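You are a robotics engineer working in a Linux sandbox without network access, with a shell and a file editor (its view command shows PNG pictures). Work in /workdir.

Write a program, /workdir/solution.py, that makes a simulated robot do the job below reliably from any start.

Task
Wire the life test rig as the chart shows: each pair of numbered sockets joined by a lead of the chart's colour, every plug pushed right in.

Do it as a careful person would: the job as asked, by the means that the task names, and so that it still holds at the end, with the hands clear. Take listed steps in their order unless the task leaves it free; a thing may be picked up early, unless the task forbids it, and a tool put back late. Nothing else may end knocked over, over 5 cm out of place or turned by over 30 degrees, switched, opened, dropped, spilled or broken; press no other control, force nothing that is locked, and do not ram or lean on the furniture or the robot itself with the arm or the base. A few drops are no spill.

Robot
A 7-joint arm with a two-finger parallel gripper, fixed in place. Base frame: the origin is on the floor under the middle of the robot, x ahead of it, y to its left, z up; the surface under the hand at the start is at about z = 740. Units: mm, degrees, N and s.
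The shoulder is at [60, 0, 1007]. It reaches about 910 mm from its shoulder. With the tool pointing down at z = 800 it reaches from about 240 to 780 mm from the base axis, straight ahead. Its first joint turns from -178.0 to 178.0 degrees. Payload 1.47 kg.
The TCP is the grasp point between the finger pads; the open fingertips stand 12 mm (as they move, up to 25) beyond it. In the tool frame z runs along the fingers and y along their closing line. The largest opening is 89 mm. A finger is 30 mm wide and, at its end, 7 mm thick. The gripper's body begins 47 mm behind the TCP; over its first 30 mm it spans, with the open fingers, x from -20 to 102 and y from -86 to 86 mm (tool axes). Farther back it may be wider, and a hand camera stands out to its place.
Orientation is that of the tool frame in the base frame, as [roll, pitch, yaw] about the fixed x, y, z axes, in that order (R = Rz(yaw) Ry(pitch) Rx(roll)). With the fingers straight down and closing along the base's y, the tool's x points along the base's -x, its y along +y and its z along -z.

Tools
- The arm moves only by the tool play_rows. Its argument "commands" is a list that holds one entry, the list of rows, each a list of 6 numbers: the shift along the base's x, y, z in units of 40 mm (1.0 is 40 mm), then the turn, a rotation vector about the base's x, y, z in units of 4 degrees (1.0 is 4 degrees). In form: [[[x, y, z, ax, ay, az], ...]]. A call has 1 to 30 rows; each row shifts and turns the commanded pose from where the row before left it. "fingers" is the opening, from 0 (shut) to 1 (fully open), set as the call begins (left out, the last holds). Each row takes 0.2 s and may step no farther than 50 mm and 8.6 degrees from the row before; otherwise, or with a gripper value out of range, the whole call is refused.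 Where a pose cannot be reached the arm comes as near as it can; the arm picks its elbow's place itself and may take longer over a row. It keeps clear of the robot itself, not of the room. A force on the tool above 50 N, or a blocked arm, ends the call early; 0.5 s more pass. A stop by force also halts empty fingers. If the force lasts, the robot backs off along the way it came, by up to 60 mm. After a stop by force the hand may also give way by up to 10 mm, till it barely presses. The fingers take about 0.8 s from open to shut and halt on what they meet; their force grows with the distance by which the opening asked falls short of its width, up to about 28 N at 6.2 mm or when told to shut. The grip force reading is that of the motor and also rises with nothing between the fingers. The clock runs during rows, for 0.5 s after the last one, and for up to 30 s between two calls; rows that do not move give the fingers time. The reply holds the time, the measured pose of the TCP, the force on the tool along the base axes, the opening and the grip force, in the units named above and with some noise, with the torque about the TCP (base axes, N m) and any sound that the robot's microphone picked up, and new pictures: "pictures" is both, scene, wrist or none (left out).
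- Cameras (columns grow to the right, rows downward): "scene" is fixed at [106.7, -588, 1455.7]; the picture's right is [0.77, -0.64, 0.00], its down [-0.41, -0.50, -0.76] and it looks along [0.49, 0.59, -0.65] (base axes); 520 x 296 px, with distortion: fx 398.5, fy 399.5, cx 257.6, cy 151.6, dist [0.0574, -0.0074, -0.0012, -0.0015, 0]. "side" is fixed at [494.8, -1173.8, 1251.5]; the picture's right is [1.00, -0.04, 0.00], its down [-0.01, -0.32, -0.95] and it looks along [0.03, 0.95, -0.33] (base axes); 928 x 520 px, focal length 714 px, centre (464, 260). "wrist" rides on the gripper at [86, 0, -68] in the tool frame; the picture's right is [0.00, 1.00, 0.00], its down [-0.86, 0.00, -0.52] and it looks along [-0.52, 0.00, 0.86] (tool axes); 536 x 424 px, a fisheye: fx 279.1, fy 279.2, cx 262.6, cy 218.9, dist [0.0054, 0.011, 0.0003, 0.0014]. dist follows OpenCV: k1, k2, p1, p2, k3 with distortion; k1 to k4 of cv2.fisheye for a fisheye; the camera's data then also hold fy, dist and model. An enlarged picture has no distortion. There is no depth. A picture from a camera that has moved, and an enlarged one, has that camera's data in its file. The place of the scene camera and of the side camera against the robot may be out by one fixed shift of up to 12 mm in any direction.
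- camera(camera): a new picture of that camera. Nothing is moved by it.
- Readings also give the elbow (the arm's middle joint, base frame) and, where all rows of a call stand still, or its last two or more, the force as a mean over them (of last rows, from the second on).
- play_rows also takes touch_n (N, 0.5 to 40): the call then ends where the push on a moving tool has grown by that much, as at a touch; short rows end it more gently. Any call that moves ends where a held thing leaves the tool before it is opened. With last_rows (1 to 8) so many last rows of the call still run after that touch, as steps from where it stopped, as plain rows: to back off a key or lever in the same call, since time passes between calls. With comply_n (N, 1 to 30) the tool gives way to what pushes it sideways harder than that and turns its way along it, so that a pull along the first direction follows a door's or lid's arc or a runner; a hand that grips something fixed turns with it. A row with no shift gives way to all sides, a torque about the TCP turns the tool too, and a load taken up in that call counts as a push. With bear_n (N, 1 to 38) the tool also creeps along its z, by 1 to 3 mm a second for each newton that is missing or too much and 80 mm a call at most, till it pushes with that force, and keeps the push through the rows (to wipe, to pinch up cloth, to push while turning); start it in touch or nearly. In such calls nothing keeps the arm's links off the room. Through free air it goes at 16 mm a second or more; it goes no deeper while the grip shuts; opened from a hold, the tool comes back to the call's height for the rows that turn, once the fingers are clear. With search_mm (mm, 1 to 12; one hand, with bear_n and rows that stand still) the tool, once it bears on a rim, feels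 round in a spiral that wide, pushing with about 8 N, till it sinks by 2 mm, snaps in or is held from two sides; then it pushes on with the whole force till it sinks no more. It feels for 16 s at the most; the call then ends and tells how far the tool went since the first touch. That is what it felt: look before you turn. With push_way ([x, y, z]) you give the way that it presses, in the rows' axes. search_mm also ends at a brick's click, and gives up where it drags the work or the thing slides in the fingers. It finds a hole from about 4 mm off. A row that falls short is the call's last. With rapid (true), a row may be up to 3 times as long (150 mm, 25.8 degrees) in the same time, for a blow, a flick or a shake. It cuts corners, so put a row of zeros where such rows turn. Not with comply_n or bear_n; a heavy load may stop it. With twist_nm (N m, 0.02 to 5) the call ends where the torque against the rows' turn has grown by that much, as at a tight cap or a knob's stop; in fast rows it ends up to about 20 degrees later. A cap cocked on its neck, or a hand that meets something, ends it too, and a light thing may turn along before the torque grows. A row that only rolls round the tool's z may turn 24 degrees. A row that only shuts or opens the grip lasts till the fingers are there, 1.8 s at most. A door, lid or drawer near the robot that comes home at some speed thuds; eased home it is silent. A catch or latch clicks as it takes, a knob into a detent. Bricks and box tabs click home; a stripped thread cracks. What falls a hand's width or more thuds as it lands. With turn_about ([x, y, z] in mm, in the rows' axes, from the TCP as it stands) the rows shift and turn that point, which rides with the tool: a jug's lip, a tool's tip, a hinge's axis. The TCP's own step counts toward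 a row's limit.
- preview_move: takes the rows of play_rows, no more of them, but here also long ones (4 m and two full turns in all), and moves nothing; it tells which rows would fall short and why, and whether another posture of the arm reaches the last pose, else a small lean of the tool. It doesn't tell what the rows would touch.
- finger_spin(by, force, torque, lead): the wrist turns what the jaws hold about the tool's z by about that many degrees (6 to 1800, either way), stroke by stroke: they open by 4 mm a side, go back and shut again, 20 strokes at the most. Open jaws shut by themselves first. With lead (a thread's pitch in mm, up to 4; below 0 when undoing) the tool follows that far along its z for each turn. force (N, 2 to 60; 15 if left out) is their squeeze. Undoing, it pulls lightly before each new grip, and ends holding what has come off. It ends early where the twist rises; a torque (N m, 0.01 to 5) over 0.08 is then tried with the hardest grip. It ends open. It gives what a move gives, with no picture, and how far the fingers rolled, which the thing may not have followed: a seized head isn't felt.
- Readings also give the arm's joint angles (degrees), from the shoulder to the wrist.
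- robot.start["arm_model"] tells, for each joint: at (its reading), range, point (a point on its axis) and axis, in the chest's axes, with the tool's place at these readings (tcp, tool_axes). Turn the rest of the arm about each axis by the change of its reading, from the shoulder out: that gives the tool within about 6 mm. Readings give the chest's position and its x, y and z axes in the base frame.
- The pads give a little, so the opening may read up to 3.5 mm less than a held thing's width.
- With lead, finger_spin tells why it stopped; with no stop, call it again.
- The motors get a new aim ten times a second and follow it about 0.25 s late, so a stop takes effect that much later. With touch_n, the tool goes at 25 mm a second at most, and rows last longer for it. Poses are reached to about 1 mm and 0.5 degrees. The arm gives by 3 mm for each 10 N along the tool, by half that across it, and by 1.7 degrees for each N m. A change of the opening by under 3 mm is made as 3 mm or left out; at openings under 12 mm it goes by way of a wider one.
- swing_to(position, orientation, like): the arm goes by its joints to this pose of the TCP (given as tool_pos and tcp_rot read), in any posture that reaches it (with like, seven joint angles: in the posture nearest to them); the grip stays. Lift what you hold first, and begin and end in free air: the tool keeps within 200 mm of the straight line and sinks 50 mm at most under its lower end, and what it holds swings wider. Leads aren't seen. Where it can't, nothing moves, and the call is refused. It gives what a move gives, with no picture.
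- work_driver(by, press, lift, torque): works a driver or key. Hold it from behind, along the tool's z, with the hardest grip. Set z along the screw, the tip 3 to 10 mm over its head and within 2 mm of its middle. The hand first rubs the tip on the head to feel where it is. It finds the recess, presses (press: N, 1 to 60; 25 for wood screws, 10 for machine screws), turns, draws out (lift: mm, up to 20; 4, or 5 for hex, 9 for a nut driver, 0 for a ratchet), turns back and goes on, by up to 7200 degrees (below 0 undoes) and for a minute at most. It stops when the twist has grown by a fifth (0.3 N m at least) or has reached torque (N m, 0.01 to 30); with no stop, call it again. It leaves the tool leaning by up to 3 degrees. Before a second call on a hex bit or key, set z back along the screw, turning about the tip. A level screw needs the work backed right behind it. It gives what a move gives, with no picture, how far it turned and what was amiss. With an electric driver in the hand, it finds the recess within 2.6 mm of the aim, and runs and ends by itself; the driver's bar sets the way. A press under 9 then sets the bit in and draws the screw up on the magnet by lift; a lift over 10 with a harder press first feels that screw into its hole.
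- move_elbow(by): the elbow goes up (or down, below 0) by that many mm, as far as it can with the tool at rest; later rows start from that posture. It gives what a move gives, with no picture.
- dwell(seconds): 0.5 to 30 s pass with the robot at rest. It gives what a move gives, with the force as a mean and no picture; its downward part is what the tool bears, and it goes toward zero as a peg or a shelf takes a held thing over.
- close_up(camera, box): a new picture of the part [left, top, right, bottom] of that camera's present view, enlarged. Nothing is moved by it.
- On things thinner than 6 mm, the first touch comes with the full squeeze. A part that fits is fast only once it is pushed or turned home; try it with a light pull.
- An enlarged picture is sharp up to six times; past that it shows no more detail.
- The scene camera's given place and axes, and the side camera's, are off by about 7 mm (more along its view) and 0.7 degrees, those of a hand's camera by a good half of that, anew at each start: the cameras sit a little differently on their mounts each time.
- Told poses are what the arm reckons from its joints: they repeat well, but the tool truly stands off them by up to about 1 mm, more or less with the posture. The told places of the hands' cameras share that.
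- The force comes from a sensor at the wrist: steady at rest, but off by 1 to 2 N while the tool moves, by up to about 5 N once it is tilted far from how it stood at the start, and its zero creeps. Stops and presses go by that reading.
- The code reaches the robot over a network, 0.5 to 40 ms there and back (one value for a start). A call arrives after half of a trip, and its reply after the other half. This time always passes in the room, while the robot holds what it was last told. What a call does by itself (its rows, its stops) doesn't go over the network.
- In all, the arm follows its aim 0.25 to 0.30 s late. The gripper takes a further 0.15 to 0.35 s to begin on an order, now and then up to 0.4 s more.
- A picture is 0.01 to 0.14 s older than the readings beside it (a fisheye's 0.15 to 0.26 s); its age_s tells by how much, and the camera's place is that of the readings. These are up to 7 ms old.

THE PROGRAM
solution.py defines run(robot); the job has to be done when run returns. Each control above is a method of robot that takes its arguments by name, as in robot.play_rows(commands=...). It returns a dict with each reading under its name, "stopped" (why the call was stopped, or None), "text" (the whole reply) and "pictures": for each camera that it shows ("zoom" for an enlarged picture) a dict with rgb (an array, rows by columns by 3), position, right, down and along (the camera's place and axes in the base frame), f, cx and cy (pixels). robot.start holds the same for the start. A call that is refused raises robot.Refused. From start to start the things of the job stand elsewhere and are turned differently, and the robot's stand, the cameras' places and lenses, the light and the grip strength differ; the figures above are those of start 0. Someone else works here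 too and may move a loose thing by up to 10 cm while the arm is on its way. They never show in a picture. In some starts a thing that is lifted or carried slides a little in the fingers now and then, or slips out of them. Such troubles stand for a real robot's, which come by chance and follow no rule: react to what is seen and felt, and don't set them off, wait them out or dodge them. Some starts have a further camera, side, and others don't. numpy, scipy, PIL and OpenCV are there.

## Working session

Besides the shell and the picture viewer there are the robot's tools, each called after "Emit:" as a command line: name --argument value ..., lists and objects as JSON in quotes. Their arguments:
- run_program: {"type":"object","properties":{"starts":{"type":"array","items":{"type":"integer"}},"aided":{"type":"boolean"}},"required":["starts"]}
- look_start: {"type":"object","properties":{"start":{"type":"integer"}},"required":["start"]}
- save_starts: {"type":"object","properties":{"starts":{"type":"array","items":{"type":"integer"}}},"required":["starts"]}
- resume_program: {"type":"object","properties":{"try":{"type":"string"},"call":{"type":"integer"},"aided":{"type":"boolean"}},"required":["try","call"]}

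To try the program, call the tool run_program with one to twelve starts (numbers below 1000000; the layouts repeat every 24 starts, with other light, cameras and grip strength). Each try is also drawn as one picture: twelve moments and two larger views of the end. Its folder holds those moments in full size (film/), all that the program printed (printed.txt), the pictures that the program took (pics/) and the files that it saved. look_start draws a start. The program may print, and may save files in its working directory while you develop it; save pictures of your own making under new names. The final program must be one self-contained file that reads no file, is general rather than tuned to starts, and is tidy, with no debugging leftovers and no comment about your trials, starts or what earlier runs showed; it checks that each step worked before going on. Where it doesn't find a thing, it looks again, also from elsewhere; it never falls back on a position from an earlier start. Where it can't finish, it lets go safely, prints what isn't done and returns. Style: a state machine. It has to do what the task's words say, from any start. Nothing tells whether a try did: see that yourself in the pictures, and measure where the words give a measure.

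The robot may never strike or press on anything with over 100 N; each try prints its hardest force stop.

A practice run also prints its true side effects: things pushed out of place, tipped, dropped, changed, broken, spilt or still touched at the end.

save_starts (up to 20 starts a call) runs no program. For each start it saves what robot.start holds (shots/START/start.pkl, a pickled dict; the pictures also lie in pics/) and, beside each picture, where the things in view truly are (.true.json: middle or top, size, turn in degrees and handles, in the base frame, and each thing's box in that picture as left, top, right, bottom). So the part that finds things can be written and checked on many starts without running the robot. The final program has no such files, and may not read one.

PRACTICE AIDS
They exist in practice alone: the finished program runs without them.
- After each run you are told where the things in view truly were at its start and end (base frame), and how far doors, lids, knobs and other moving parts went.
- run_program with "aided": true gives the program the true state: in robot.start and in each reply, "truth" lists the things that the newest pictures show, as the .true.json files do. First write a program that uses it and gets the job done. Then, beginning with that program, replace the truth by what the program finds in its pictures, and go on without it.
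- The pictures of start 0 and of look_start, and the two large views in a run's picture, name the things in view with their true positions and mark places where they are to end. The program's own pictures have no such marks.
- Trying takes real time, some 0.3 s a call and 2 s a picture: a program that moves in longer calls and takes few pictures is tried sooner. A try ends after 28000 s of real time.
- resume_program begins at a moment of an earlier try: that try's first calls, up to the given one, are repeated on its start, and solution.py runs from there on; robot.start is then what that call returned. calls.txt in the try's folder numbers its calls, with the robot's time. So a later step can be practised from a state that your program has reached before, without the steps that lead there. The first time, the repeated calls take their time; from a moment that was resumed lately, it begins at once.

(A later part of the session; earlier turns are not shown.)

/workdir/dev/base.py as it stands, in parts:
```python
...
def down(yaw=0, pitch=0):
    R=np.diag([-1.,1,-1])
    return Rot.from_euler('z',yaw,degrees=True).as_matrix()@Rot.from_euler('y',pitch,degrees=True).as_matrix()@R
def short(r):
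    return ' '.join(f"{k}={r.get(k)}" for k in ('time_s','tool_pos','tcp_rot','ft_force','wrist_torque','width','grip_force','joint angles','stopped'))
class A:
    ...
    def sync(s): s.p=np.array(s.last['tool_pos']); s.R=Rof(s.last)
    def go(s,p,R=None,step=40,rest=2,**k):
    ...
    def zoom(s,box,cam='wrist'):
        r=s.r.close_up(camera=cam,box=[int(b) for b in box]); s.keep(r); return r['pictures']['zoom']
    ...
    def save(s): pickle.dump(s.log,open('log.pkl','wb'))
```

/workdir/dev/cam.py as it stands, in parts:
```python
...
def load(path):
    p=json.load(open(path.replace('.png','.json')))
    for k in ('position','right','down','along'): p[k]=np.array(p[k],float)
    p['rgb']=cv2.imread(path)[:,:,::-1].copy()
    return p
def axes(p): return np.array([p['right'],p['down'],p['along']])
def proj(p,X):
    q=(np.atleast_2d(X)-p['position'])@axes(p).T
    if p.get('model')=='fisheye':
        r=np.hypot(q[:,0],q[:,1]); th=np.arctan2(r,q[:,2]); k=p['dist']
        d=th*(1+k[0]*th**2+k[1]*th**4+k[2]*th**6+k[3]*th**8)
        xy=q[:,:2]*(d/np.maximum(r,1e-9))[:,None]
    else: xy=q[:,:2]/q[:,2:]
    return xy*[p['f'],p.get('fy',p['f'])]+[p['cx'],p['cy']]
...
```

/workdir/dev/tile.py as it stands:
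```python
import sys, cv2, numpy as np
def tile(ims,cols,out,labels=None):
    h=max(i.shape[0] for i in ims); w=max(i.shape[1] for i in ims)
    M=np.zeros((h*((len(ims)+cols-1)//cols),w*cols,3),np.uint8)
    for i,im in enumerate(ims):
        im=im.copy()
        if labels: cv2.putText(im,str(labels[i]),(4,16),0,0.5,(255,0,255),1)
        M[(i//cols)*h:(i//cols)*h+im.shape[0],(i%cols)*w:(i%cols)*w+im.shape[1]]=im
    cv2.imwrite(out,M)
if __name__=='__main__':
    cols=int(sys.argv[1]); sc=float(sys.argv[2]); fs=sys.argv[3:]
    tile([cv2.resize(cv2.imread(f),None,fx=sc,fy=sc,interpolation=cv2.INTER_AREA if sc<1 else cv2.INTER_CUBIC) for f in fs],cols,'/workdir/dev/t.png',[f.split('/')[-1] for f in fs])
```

View /workdir/dev/t.png

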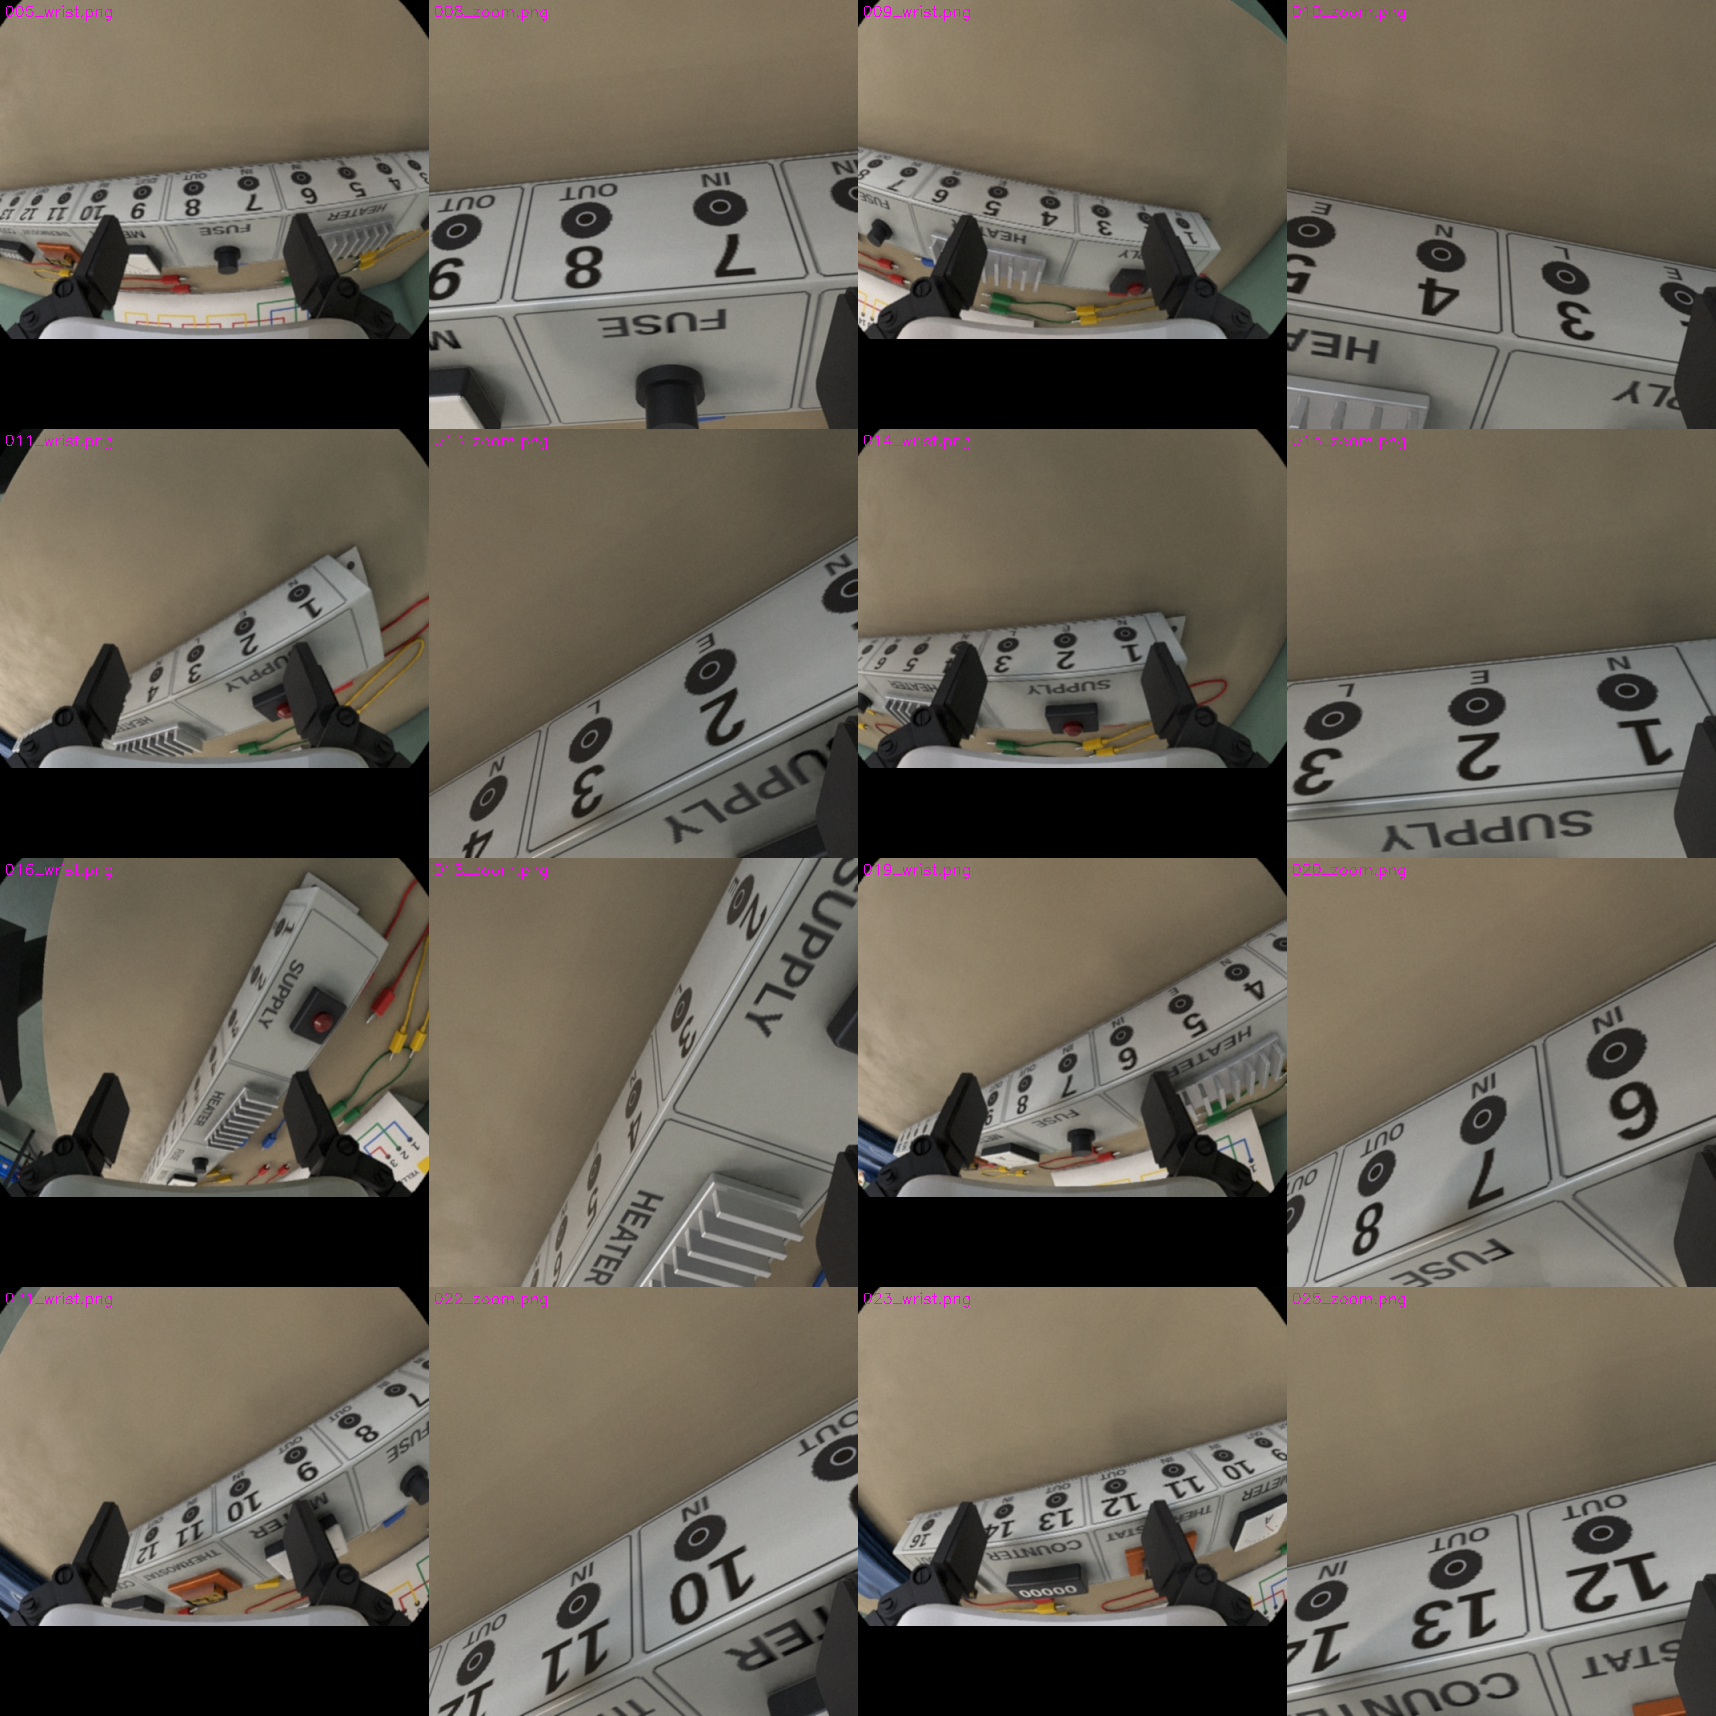

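```bash
cd /workdir/dev; cat > ba.py <<'E'
from cam import *
import pickle
from scipy.optimize import least_squares
from scipy.spatial.transform import Rotation as Rot
np.set_printoptions(precision=2,suppress=True,linewidth=200)
L=pickle.load(open('../runs/004_start0/log.pkl','rb'))
Z=[l for l in L if l['cam']=='zoom']
man=[{8:(586,218),7:(720,206),9:(457,231)},{4:(1441,255),3:(1565,277)},{3:(590,740),2:(711,671),4:(489,797)},{3:(1333,719),2:(1477,706),1:(1627,691)},{3:(682,1008),2:(740,899)},{8:(1376,1173),7:(1483,1119),6:(1616,1052)},{12:(475,1662),11:(578,1604),10:(700,1536)},{14:(1321,1599),13:(1455,1567),12:(1601,1533)}]
obs=[]
for i,(l,m) in enumerate(zip(Z,man)):
    g=cv2.GaussianBlur(l['pic']['rgb'].mean(2).astype(np.float32),(0,0),0.7)
    for k,(u,v) in m.items():
        u=(u%429)/0.8; v=(v%429)/0.8
        n,lab,st,c=cv2.connectedComponentsWithStats((g<75).astype(np.uint8))
        j=lab[int(v),int(u)]
        obs.append((i,k,c[j] if 0<st[j,4]<400 and j>0 else np.array([u,v]))); print(i,k,(u,v),c[j],st[j,4])
def corr(p,x):
    q=dict(p); A=axes(p); q['position']=p['position']+x[:3]@A
    B=Rot.from_rotvec(np.radians(x[3:6])).as_matrix()@A
    q['right'],q['down'],q['along']=B; return q
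def res(x):
    cam=x[:6]; o=x[6:9]; yaw=np.radians(x[9]); pitch=x[10]
    r=[]
    for i,k,uv in obs:
        X=o+(k-8.5)*pitch*np.array([np.sin(yaw),-np.cos(yaw),0])
        r.append(proj(corr(Z[i]['pic'],cam),X)[0]-uv)
    return np.r_[np.concatenate(r),cam[:3]/4,cam[3:]/0.4]
s=least_squares(res,np.r_[np.zeros(6),470,30,762,6,42])
print(s.x, np.sqrt(np.diag(np.linalg.inv(s.jac.T@s.jac))));print(s.fun.reshape(-1,2).T)
pickle.dump(s.x,open('ba0.pkl','wb'))
E
python3 ba.py
```

```text
0 8 (196.25, 272.5) [195.6  273.06] 185
0 7 (363.75, 257.5) [363.61 257.76] 204
0 9 (35.0, 288.75) [ 33.92 287.78] 174
1 4 (192.5, 318.75) [192.52 317.36] 178
1 3 (347.5, 346.25) [348.45 345.46] 160
2 3 (201.25, 388.75) [200.17 386.98] 172
2 2 (352.5, 302.5) [350.13 301.11] 239
2 4 (75.0, 460.0) [ 74.17 461.09] 1385
3 3 (57.5, 362.5) [ 57.17 362.1 ] 211
3 2 (237.5, 346.25) [237.49 344.47] 231
3 1 (425.0, 327.5) [424.61 326.41] 247
4 3 (316.25, 187.5) [315.12 189.42] 576
4 2 (388.75, 51.25) [389.12  51.84] 840
5 8 (111.25, 393.75) [110.11 392.41] 140
5 7 (245.0, 326.25) [243.72 325.39] 204
5 6 (411.25, 242.5) [409.42 242.36] 309
6 12 (57.5, 468.75) [ 56.84 467.55] 114
6 11 (186.25, 396.25) [185.12 396.26] 157
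6 10 (338.75, 311.25) [336.42 311.69] 209
7 14 (42.5, 390.0) [ 41.82 389.84] 174
7 13 (210.0, 350.0) [210.09 350.21] 199
7 12 (392.5, 307.5) [392.62 307.27] 233
[  2.81   1.34  -0.56   0.31   0.23  -0.7  465.44  29.2  761.52   6.28  42.  ] [0.6  0.79 0.74 0.19 0.2  0.09 0.17 0.19 0.86 0.02 0.01]
[[ 0.14  0.02  0.24  0.15  0.34 -0.14  0.11 -2.37 -0.15  0.21  0.54 -0.99  0.42  0.64  0.41  0.21  1.11  1.21  0.98 -0.66 -1.02 -1.52  0.7  -0.14  0.58]
 [ 0.33  0.33  0.35 -0.59 -0.53  0.07  0.14 -0.18  0.44  0.69  0.72  1.56 -0.28 -0.36 -0.35 -0.46 -0.29 -0.76 -0.63 -0.12  0.    0.1   0.34  0.76 -1.75]]
```

```bash
cd /workdir/dev; cat > rect.py <<'E'
from cam import *
import pickle
from tile import tile
from scipy.spatial.transform import Rotation as Rot
np.set_printoptions(precision=1,suppress=True,linewidth=200)
L=pickle.load(open('../runs/004_start0/log.pkl','rb'))
x=pickle.load(open('ba0.pkl','rb'))
def corr(p,x):
    q=dict(p); A=axes(p); q['position']=p['position']+x[:3]@A
    B=Rot.from_rotvec(np.radians(x[3:6])).as_matrix()@A
    q['right'],q['down'],q['along']=B; return q
yaw=np.radians(x[9]); O=x[6:9].copy()
ex=np.array([np.cos(yaw),np.sin(yaw),0]); ey=np.array([-np.sin(yaw),np.cos(yaw),0]); ez=np.array([0,0,1.])
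def warp(p,o,eu,ev,w,h,s):
    u,v=np.meshgrid(np.arange(w)/s,np.arange(h)/s)
    X=o+u.reshape(-1,1)*eu+v.reshape(-1,1)*ev
    uv=proj(p,X).astype(np.float32).reshape(h,w,2)
    return cv2.remap(p['rgb'][:,:,::-1],uv[...,0],uv[...,1],cv2.INTER_LINEAR)
W=[corr(l['pic'],x) for l in L if l['cam']=='wrist']; Z=[corr(l['pic'],x) for l in L if l['cam']=='zoom']
if __name__=='__main__':
    ims=[warp(Z[3],O+ey*360+ez*50,-ey,-ez,1300,800,10)]
    cv2.imwrite('t1.png',ims[0])
    ims=[warp(W[i],O+ey*400+ex*130+ez*38,-ey,-ex,1600,340,2) for i in (8,9,10,11,13)]
    tile(ims,1,'t.png')
E
python3 rect.py
```

```text
(no output)
```

View /workdir/dev/t1.png

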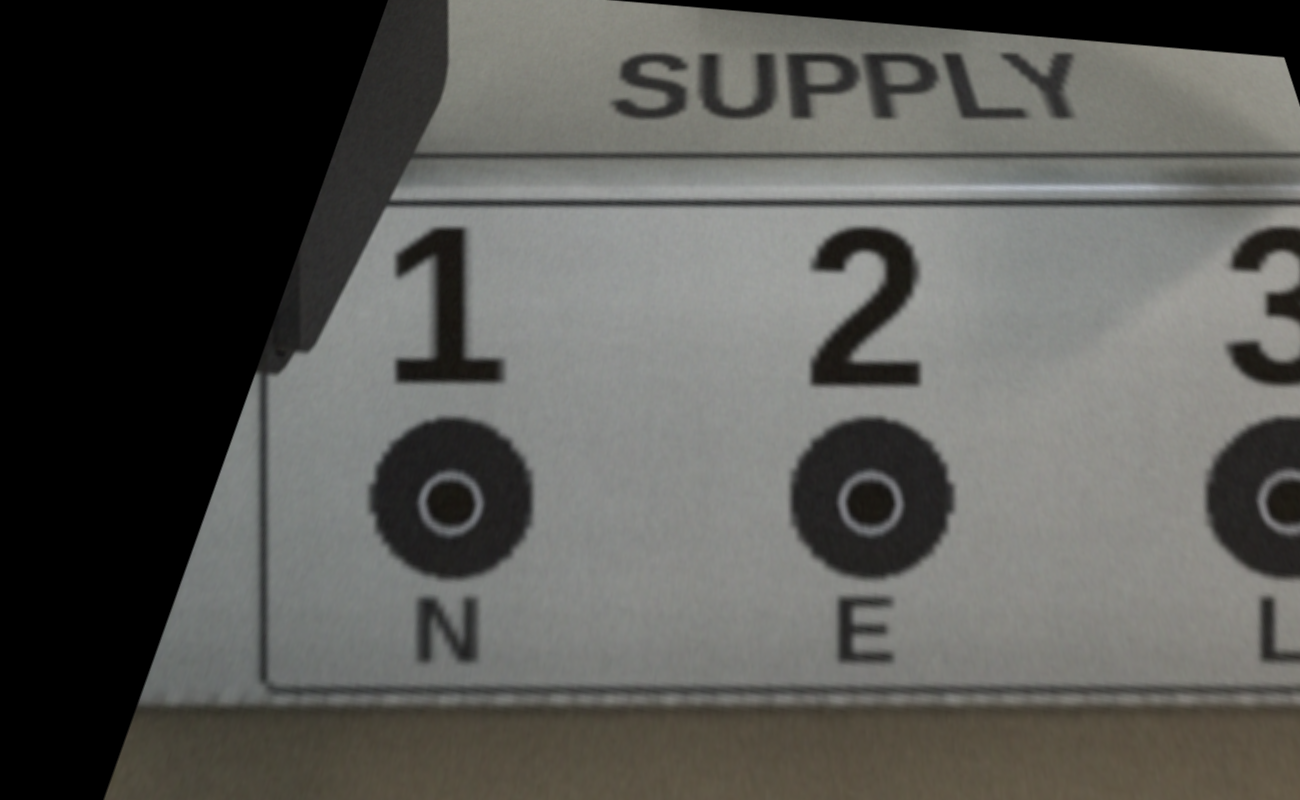

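View /workdir/dev/t.png

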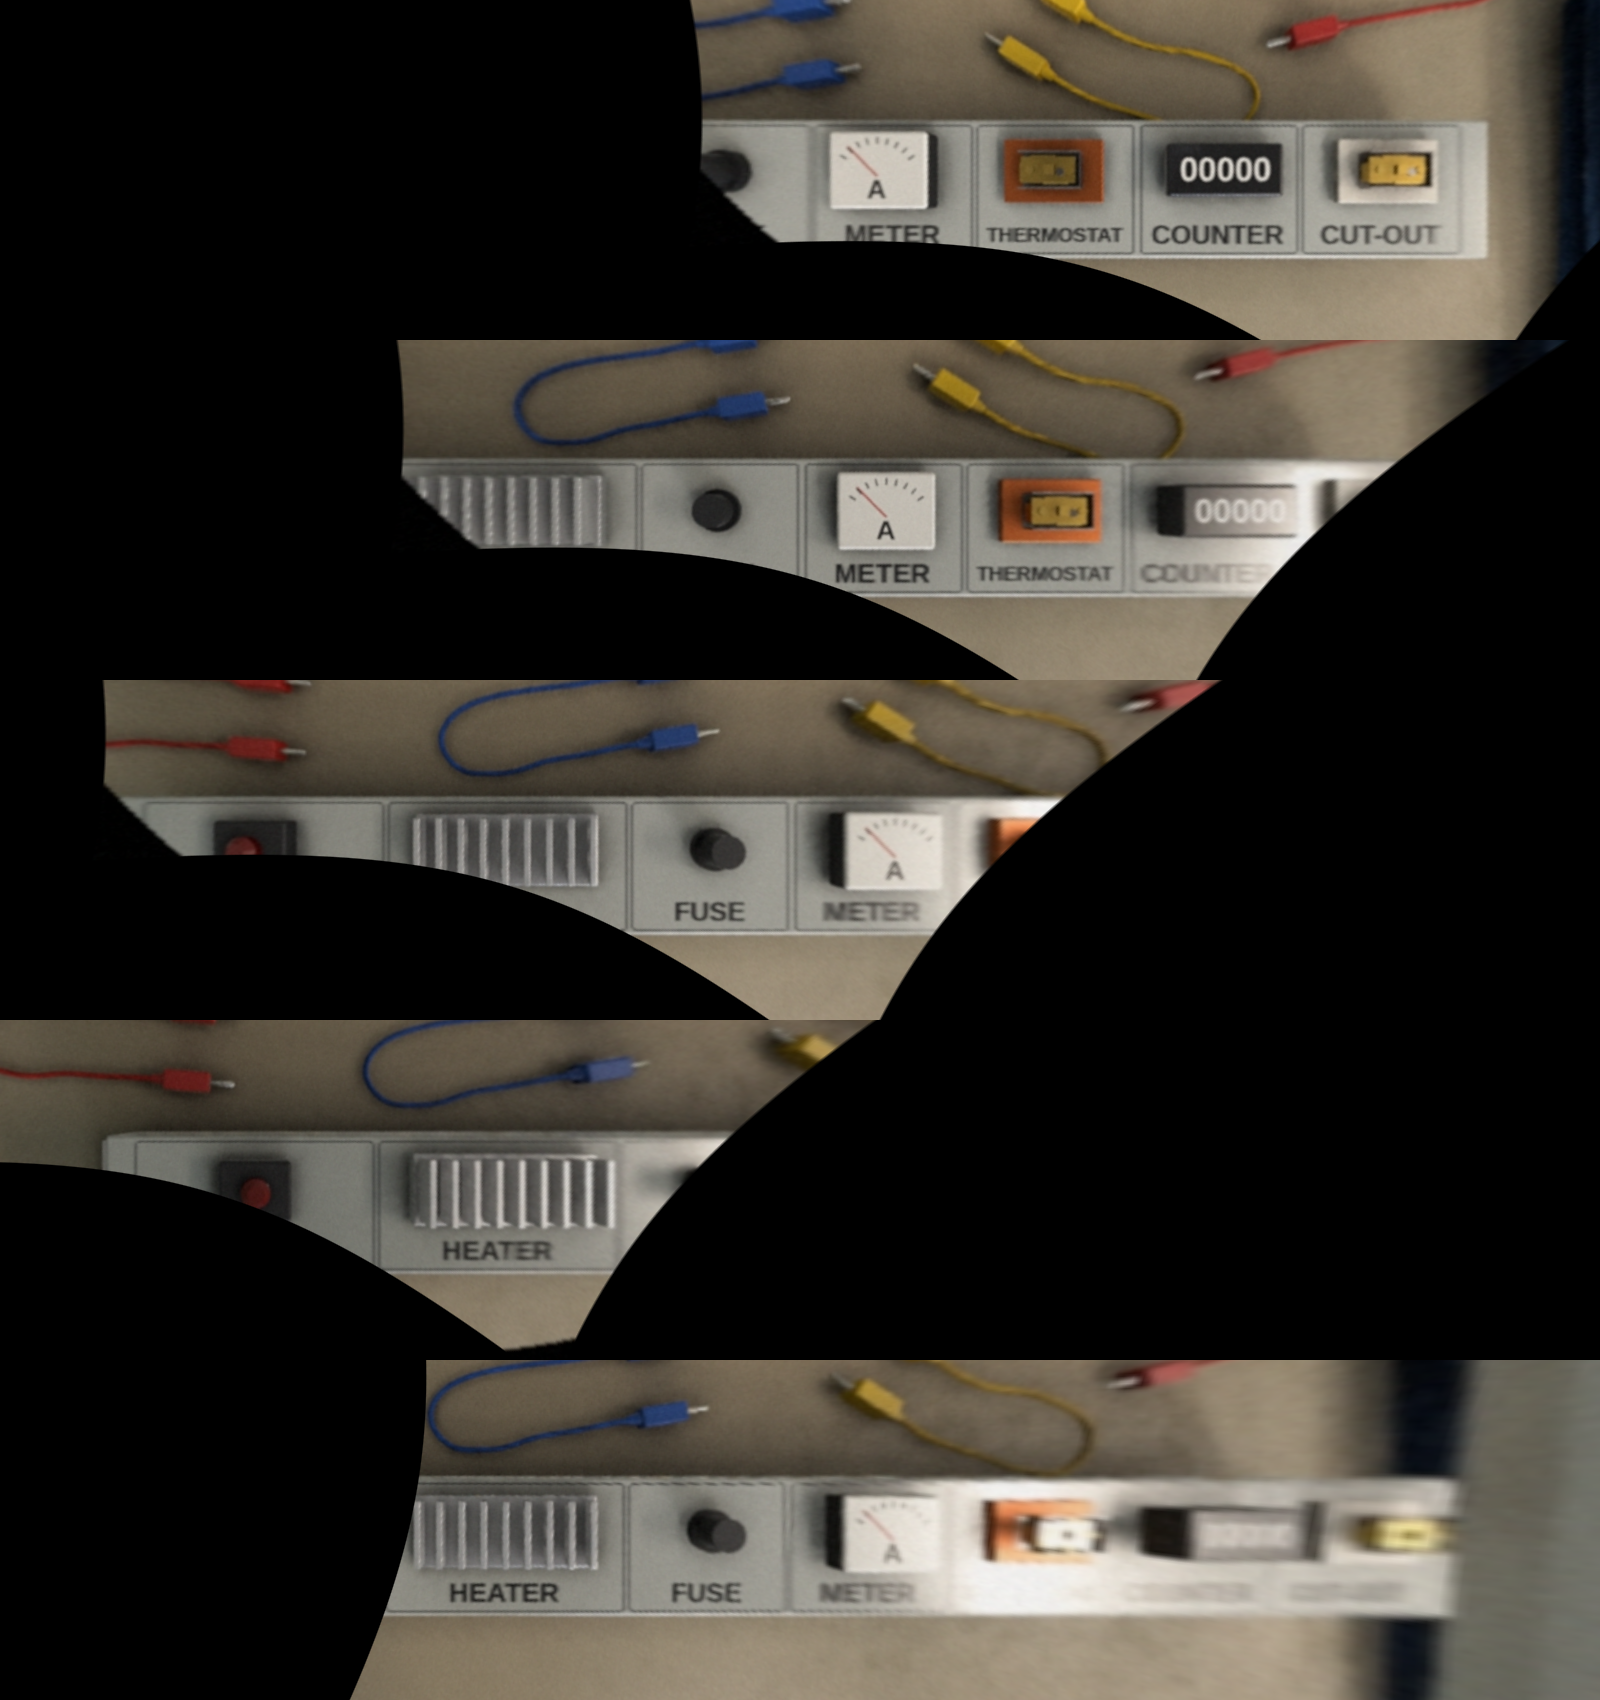

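```bash
cd /workdir; cat dev/base.py > solution.py; cat >> solution.py <<'E'
def pj(p,X):
    q=(np.array(X)-p['position'])@np.array([p['right'],p['down'],p['along']]).T
    return q[:2]/q[2]*p['f']+[p['cx'],p['cy']]
def run(robot):
    a=A(robot); t=time.time()
    a.go([360,100,860],down(-90))
    for w in (89,60,40,30,22,13,0):
        a.go([360,100,772],fingers=w/89.,rest=5)
        r=robot.play_rows(commands=[[[0,0,-1/40,0,0,0]]*25],touch_n=3); a.last=r; a.sync(); print(w,short(r)); 
        if w==89: print(r['text'])
        print(short(robot.dwell(seconds=0.5)))
        a.go(a.p+[0,0,20])
    a.go([400,100,1000],down(-90))
    a.go([480,-200,1050],down(-90))
    side=robot.start['pictures']['side']
    u,v=pj(side,[480,-200,1120])
    for w in (89,30,13):
        a.go(a.p,fingers=w/89.,rest=6,pictures='wrist')
        a.zoom([u-140,v-80,u+140,v+80],'side')
    a.go([480,-100,1050],down(0))
    u,v=pj(side,[480,-100,1120])
    a.zoom([u-140,v-80,u+140,v+80],'side')
    a.save(); print(time.time()-t)
E
```

```text
(no output)
```

Emit:
run_program --starts '[0]'

```text
start 0: the program ran to its end; ended at 76 s after 39 calls; force stops 0; side effects: none; picture: runs/005_start0/film.png
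truly, at the start (base frame, mm): red test lead middle [555.0, 446.0, 743.0]; red plug middle [536.0, 346.0, 746.0], turned -178.0 degrees; red plug middle [582.0, 348.0, 746.0], turned -178.0 degrees; red test lead middle [736.0, -84.0, 743.0]; red plug middle [686.0, 6.0, 746.0], turned 16.0 degrees; red plug middle [730.0, 18.0, 746.0], turned 16.0 degrees; red test lead middle [688.0, -314.0, 743.0]; red plug middle [632.0, -229.0, 746.0], turned 20.0 degrees; red plug middle [676.0, -213.0, 746.0], turned 20.0 degrees; yellow test lead middle [630.0, 428.0, 743.0]; yellow plug middle [661.0, 330.0, 746.0], turned -150.0 degrees; yellow plug middle [700.0, 353.0, 746.0], turned -150.0 degrees; yellow test lead middle [592.0, -147.0, 743.0]; yellow plug middle [601.0, -44.0, 746.0], turned -26.0 degrees; yellow plug middle [643.0, -64.0, 746.0], turned -26.0 degrees; yellow test lead middle [768.0, -307.0, 743.0]
truly, at the end (base frame, mm): red test lead middle [555.0, 446.0, 743.0]; red plug middle [536.0, 346.0, 746.0], turned -178.0 degrees; red plug middle [582.0, 348.0, 746.0], turned -178.0 degrees; red test lead middle [736.0, -84.0, 743.0]; red plug middle [686.0, 6.0, 746.0], turned 16.0 degrees; red plug middle [730.0, 18.0, 746.0], turned 16.0 degrees; red test lead middle [688.0, -314.0, 743.0]; red plug middle [632.0, -229.0, 746.0], turned 20.0 degrees; red plug middle [676.0, -213.0, 746.0], turned 20.0 degrees; yellow test lead middle [630.0, 428.0, 743.0]; yellow plug middle [661.0, 330.0, 746.0], turned -150.0 degrees; yellow plug middle [700.0, 353.0, 746.0], turned -150.0 degrees; yellow test lead middle [592.0, -147.0, 743.0]; yellow plug middle [601.0, -44.0, 746.0], turned -26.0 degrees; yellow plug middle [643.0, -64.0, 746.0], turned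 -26.0 degrees; yellow test lead middle [768.0, -307.0, 743.0]
-0.04, 0.01, 0.0] width=0.0 grip_force=23.2 joint angles=[54.4, -4.8, -37.5, 160.4, -7.4, 23.6, -66.4] stopped=None
0 time_s=54.2 tool_pos=[359.8, 99.7, 764.2] tcp_rot=[-180.0, 0.0, 90.2] ft_force=[0.2, -0.1, 0.0] wrist_torque=[0.03, 0.02, 0.01] width=0.0 grip_force=23.2 joint angles=[55.1, -2.3, -37.6, 160.5, -4.0, 21.5, -68.9] stopped=stopped in row 10: the force on the tool changed by as much as was asked; the commanded pose now lies on the row's line, as far along as the tool got
time_s=55.2 tool_pos=[359.8, 99.8, 764.2] tcp_rot=[-180.0, 0.0, 90.2] ft_force=[0.2, -0.1, -0.2] wrist_torque=[0.02, 0.03, 0.01] width=0.0 grip_force=22.8 joint angles=[55.1, -2.4, -37.6, 160.5, -4.0, 21.5, -68.9] stopped=None
go [359.8  99.7 784.2] time_s=56.6 tool_pos=[359.3, 100.2, 783.9] tcp_rot=[-180.0, 0.0, 90.2] ft_force=[0.4, -0.2, -0.2] wrist_torque=[0.02, 0.07, 0.0] width=0.0 grip_force=22.6 joint angles=[53.0, -7.9, -36.6, 160.2, -10.6, 26.6, -64.1] stopped=None
go [ 400  100 1000] time_s=59.2 tool_pos=[399.0, 99.9, 1000.0] tcp_rot=[179.8, -0.1, 89.6] ft_force=[0.2, 0.0, -0.7] wrist_torque=[0.0, 0.04, 0.0] width=0.0 grip_force=22.4 joint angles=[49.7, -27.7, -28.3, 134.5, -13.5, 70.6, -60.9] stopped=None
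go [ 480 -200 1050] time_s=62.4 tool_pos=[479.7, -199.8, 1050.3] tcp_rot=[179.8, -0.1, 89.6] ft_force=[0.0, -0.1, -0.1] wrist_torque=[0.02, 0.01, 0.0] width=0.0 grip_force=23.0 joint angles=[50.5, -10.1, -70.7, 106.4, -9.6, 77.0, -107.4] stopped=None
go [ 480. -200. 1050.] time_s=65.6 tool_pos=[479.5, -200.0, 1050.1] tcp_rot=[179.8, -0.1, 89.6] ft_force=[0.3, -0.3, 0.0] wrist_torque=[0.04, 0.05, -0.01] width=88.9 grip_force=0.0 joint angles=[50.4, -10.2, -70.6, 106.5, -9.7, 77.0, -107.4] stopped=None
go [ 480. -200. 1050.] time_s=68.5 tool_pos=[479.5, -200.0, 1050.1] tcp_rot=[179.8, -0.1, 89.6] ft_force=[0.2, -0.2, -0.1] wrist_torque=[0.03, 0.03, -0.01] width=30.4 grip_force=0.1 joint angles=[50.4, -10.2, -70.6, 106.5, -9.7, 77.0, -107.4] stopped=None
go [ 480. -200. 1050.] time_s=71.4 tool_pos=[479.5, -200.0, 1050.1] tcp_rot=[179.8, -0.1, 89.6] ft_force=[0.3, -0.1, -0.3] wrist_torque=[0.02, 0.04, 0.0] width=13.6 grip_force=0.0 joint angles=[50.4, -10.2, -70.6, 106.5, -9.7, 77.0, -107.4] stopped=None
go [ 480 -100 1050] time_s=75.5 tool_pos=[479.1, -99.9, 1049.5] tcp_rot=[-179.9, 0.1, 179.7] ft_force=[0.5, 0.0, -0.4] wrist_torque=[-0.01, 0.09, 0.0] width=13.6 grip_force=0.0 joint angles=[68.9, -31.9, -65.2, 112.0, -29.0, 83.5, -168.6] stopped=None
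39.44758701324463
```

```bash
cd /workdir; R=$(ls -d runs/* | tail -1); cut -c1-200 $R/printed.txt; python3 dev/tile.py 2 0.9 $(ls $R/pics/*_zoom.png | sort)
```

```text
go [360 100 860] time_s=4.0 tool_pos=[359.9, 99.9, 859.9] tcp_rot=[-179.9, 0.1, 90.2] ft_force=[0.5, -0.5, -0.1] wrist_torque=[0.07, 0.07, 0.01] width=88.9 grip_force=0.1 joint angles=[50.3, -23.9, -3
go [360 100 772] time_s=6.5 tool_pos=[360.4, 100.0, 772.2] tcp_rot=[-180.0, 0.0, 90.2] ft_force=[-0.1, -0.1, -0.7] wrist_torque=[0.01, -0.01, 0.0] width=88.9 grip_force=0.1 joint angles=[55.9, -4.6, -
89 time_s=11.4 tool_pos=[359.9, 100.2, 752.1] tcp_rot=[-180.0, 0.0, 90.1] ft_force=[0.4, -0.1, 0.2] wrist_torque=[0.02, 0.06, -0.02] width=88.9 grip_force=0.3 joint angles=[57.4, 1.4, -38.3, 160.4, 2.
time_s: 11.4
tool_pos: [359.9, 100.2, 752.1]
tcp_rot: [-180.0, 0.0, 90.1]
ft_force: [0.4, -0.1, 0.2]
wrist_torque: [0.02, 0.06, -0.02]
width: 88.9
grip_force: 0.3
joint angles: [57.4, 1.4, -38.3, 160.4, 2.6, 18.6, -73.5]
elbow: [113.1, 23.1, 1299.0]
joints allow a turn about the tool's z of: [250.0, -100.0]
chest position: [-0.0, 0.2, 1007.0]
chest axes: [[1.0, 0.0, 0.0], [0.0, 1.0, 0.0], [0.0, 0.0, 1.0]]
stopped in row 22: the force on the tool changed by as much as was asked; the commanded pose now lies on the row's line, as far along as the tool got
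time_s=12.4 tool_pos=[359.9, 100.2, 752.1] tcp_rot=[-180.0, 0.0, 90.2] ft_force=[0.0, 0.2, 0.0] wrist_torque=[-0.02, 0.0, 0.0] width=88.9 grip_force=0.4 joint angles=[57.4, 1.4, -38.3, 160.3, 2.6, 18.
go [359.9 100.2 772.1] time_s=13.8 tool_pos=[360.2, 100.4, 771.9] tcp_rot=[-180.0, 0.0, 90.2] ft_force=[-0.2, -0.6, -0.6] wrist_torque=[0.09, -0.03, 0.0] width=88.9 grip_force=0.1 joint angles=[55.8, 
go [360 100 772] time_s=16.4 tool_pos=[360.2, 100.4, 771.9] tcp_rot=[-180.0, 0.0, 90.2] ft_force=[0.1, -0.5, -0.5] wrist_torque=[0.06, 0.01, 0.0] width=60.1 grip_force=0.0 joint angles=[55.8, -4.5, -3
60 time_s=19.6 tool_pos=[360.7, 99.8, 761.0] tcp_rot=[-180.0, 0.0, 90.2] ft_force=[0.0, -0.2, 0.6] wrist_torque=[0.06, 0.01, 0.01] width=60.1 grip_force=0.0 joint angles=[56.8, -1.2, -38.9, 160.3, -2.
time_s=20.6 tool_pos=[360.7, 99.7, 761.0] tcp_rot=[-180.0, 0.0, 90.2] ft_force=[-0.1, -0.1, 0.4] wrist_torque=[0.03, -0.01, 0.01] width=60.1 grip_force=0.0 joint angles=[56.8, -1.2, -38.9, 160.3, -2.3
go [360.7  99.8 781. ] time_s=22.0 tool_pos=[360.3, 99.7, 780.3] tcp_rot=[-180.0, 0.1, 90.2] ft_force=[0.0, 0.0, -0.5] wrist_torque=[0.0, 0.0, 0.01] width=60.1 grip_force=0.0 joint angles=[54.6, -6.8,
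go [360 100 772] time_s=24.0 tool_pos=[359.3, 99.9, 772.2] tcp_rot=[-180.0, 0.1, 90.2] ft_force=[0.3, -0.1, -0.2] wrist_torque=[0.01, 0.05, 0.0] width=40.0 grip_force=0.0 joint angles=[55.4, -4.8, -38
40 time_s=26.6 tool_pos=[359.9, 99.8, 764.1] tcp_rot=[-180.0, 0.0, 90.2] ft_force=[0.3, -0.4, 0.3] wrist_torque=[0.06, 0.05, 0.0] width=40.0 grip_force=0.0 joint angles=[56.2, -2.3, -38.7, 160.4, -4.0
time_s=27.7 tool_pos=[359.9, 99.8, 764.1] tcp_rot=[-180.0, 0.1, 90.2] ft_force=[0.4, -0.2, 0.0] wrist_torque=[0.03, 0.07, 0.01] width=40.0 grip_force=0.1 joint angles=[56.2, -2.3, -38.7, 160.4, -4.0, 
go [359.9  99.8 784.1] time_s=29.1 tool_pos=[359.7, 99.7, 783.7] tcp_rot=[-180.0, 0.1, 90.2] ft_force=[-0.1, -0.1, -0.3] wrist_torque=[0.02, -0.01, 0.0] width=40.0 grip_force=0.1 joint angles=[53.9, -
go [360 100 772] time_s=31.1 tool_pos=[359.8, 99.9, 772.2] tcp_rot=[-180.0, 0.0, 90.2] ft_force=[0.1, -0.2, 0.0] wrist_torque=[0.03, 0.01, 0.0] width=29.9 grip_force=0.1 joint angles=[55.2, -4.6, -38.
30 time_s=33.4 tool_pos=[360.0, 100.0, 764.4] tcp_rot=[-180.0, 0.1, 90.2] ft_force=[0.6, 0.1, -0.4] wrist_torque=[-0.01, 0.09, 0.0] width=29.9 grip_force=0.0 joint angles=[55.9, -2.5, -38.4, 160.4, -4
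time_s=34.5 tool_pos=[360.1, 100.0, 764.5] tcp_rot=[-180.0, 0.1, 90.2] ft_force=[0.2, 0.0, -0.2] wrist_torque=[0.0, 0.04, 0.0] width=29.9 grip_force=0.0 joint angles=[55.9, -2.5, -38.4, 160.3, -4.3, 2
go [360.  100.  784.4] time_s=35.9 tool_pos=[359.6, 100.1, 784.8] tcp_rot=[-180.0, 0.0, 90.2] ft_force=[0.0, -0.2, -0.6] wrist_torque=[0.03, 0.01, 0.0] width=29.9 grip_force=0.1 joint angles=[53.6, -8
go [360 100 772] time_s=37.9 tool_pos=[360.1, 100.2, 772.3] tcp_rot=[-180.0, 0.0, 90.2] ft_force=[0.2, 0.2, -0.2] wrist_torque=[-0.03, 0.04, 0.0] width=22.0 grip_force=0.0 joint angles=[54.9, -4.6, -3
22 time_s=40.3 tool_pos=[360.2, 100.3, 765.1] tcp_rot=[-180.0, 0.1, 90.2] ft_force=[0.3, 0.0, -0.5] wrist_torque=[-0.01, 0.05, 0.01] width=22.0 grip_force=0.1 joint angles=[55.6, -2.5, -38.1, 160.3, -
time_s=41.4 tool_pos=[360.2, 100.3, 765.1] tcp_rot=[-180.0, 0.0, 90.2] ft_force=[0.3, -0.1, -0.4] wrist_torque=[0.01, 0.05, 0.01] width=22.0 grip_force=0.1 joint angles=[55.6, -2.5, -38.1, 160.3, -4.3
go [360.2 100.3 785.1] time_s=42.8 tool_pos=[360.3, 100.2, 784.7] tcp_rot=[-180.0, 0.0, 90.2] ft_force=[0.2, -0.2, -0.4] wrist_torque=[0.03, 0.03, 0.01] width=22.0 grip_force=0.0 joint angles=[53.4, -
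go [360 100 772] time_s=44.8 tool_pos=[359.9, 100.0, 771.8] tcp_rot=[-180.0, 0.0, 90.2] ft_force=[0.3, -0.3, 0.2] wrist_torque=[0.04, 0.05, 0.0] width=12.8 grip_force=0.1 joint angles=[54.7, -4.5, -37
13 time_s=47.1 tool_pos=[360.3, 99.9, 765.0] tcp_rot=[-180.0, 0.0, 90.2] ft_force=[0.4, 0.2, -0.2] wrist_torque=[-0.02, 0.06, 0.0] width=12.8 grip_force=0.1 joint angles=[55.4, -2.5, -37.9, 160.3, -4.
time_s=48.1 tool_pos=[360.3, 99.8, 765.0] tcp_rot=[-180.0, 0.0, 90.2] ft_force=[0.2, 0.2, -0.4] wrist_torque=[-0.02, 0.03, 0.0] width=12.8 grip_force=0.1 joint angles=[55.4, -2.5, -37.9, 160.3, -4.3, 
go [360.3  99.9 785. ] time_s=49.5 tool_pos=[359.5, 100.2, 785.3] tcp_rot=[-180.0, 0.0, 90.2] ft_force=[0.5, -0.1, -0.6] wrist_torque=[0.01, 0.08, 0.0] width=12.8 grip_force=0.1 joint angles=[53.1, -8
go [360 100 772] time_s=51.6 tool_pos=[359.3, 99.8, 772.5] tcp_rot=[-180.0, 0.0, 90.2] ft_force=[0.0, 0.3, -0.1] wrist_torque=[-0.04, 0.01, 0.0] width=0.0 grip_force=23.2 joint angles=[54.4, -4.8, -37
0 time_s=54.2 tool_pos=[359.8, 99.7, 764.2] tcp_rot=[-180.0, 0.0, 90.2] ft_force=[0.2, -0.1, 0.0] wrist_torque=[0.03, 0.02, 0.01] width=0.0 grip_force=23.2 joint angles=[55.1, -2.3, -37.6, 160.5, -4.0
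time_s=55.2 tool_pos=[359.8, 99.8, 764.2] tcp_rot=[-180.0, 0.0, 90.2] ft_force=[0.2, -0.1, -0.2] wrist_torque=[0.02, 0.03, 0.01] width=0.0 grip_force=22.8 joint angles=[55.1, -2.4, -37.6, 160.5, -4.0,
go [359.8  99.7 784.2] time_s=56.6 tool_pos=[359.3, 100.2, 783.9] tcp_rot=[-180.0, 0.0, 90.2] ft_force=[0.4, -0.2, -0.2] wrist_torque=[0.02, 0.07, 0.0] width=0.0 grip_force=22.6 joint angles=[53.0, -7
go [ 400  100 1000] time_s=59.2 tool_pos=[399.0, 99.9, 1000.0] tcp_rot=[179.8, -0.1, 89.6] ft_force=[0.2, 0.0, -0.7] wrist_torque=[0.0, 0.04, 0.0] width=0.0 grip_force=22.4 joint angles=[49.7, -27.7, 
go [ 480 -200 1050] time_s=62.4 tool_pos=[479.7, -199.8, 1050.3] tcp_rot=[179.8, -0.1, 89.6] ft_force=[0.0, -0.1, -0.1] wrist_torque=[0.02, 0.01, 0.0] width=0.0 grip_force=23.0 joint angles=[50.5, -10
go [ 480. -200. 1050.] time_s=65.6 tool_pos=[479.5, -200.0, 1050.1] tcp_rot=[179.8, -0.1, 89.6] ft_force=[0.3, -0.3, 0.0] wrist_torque=[0.04, 0.05, -0.01] width=88.9 grip_force=0.0 joint angles=[50.4,
go [ 480. -200. 1050.] time_s=68.5 tool_pos=[479.5, -200.0, 1050.1] tcp_rot=[179.8, -0.1, 89.6] ft_force=[0.2, -0.2, -0.1] wrist_torque=[0.03, 0.03, -0.01] width=30.4 grip_force=0.1 joint angles=[50.4
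go [ 480. -200. 1050.] time_s=71.4 tool_pos=[479.5, -200.0, 1050.1] tcp_rot=[179.8, -0.1, 89.6] ft_force=[0.3, -0.1, -0.3] wrist_torque=[0.02, 0.04, 0.0] width=13.6 grip_force=0.0 joint angles=[50.4, 
go [ 480 -100 1050] time_s=75.5 tool_pos=[479.1, -99.9, 1049.5] tcp_rot=[-179.9, 0.1, 179.7] ft_force=[0.5, 0.0, -0.4] wrist_torque=[-0.01, 0.09, 0.0] width=13.6 grip_force=0.0 joint angles=[68.9, -31
39.44758701324463
```

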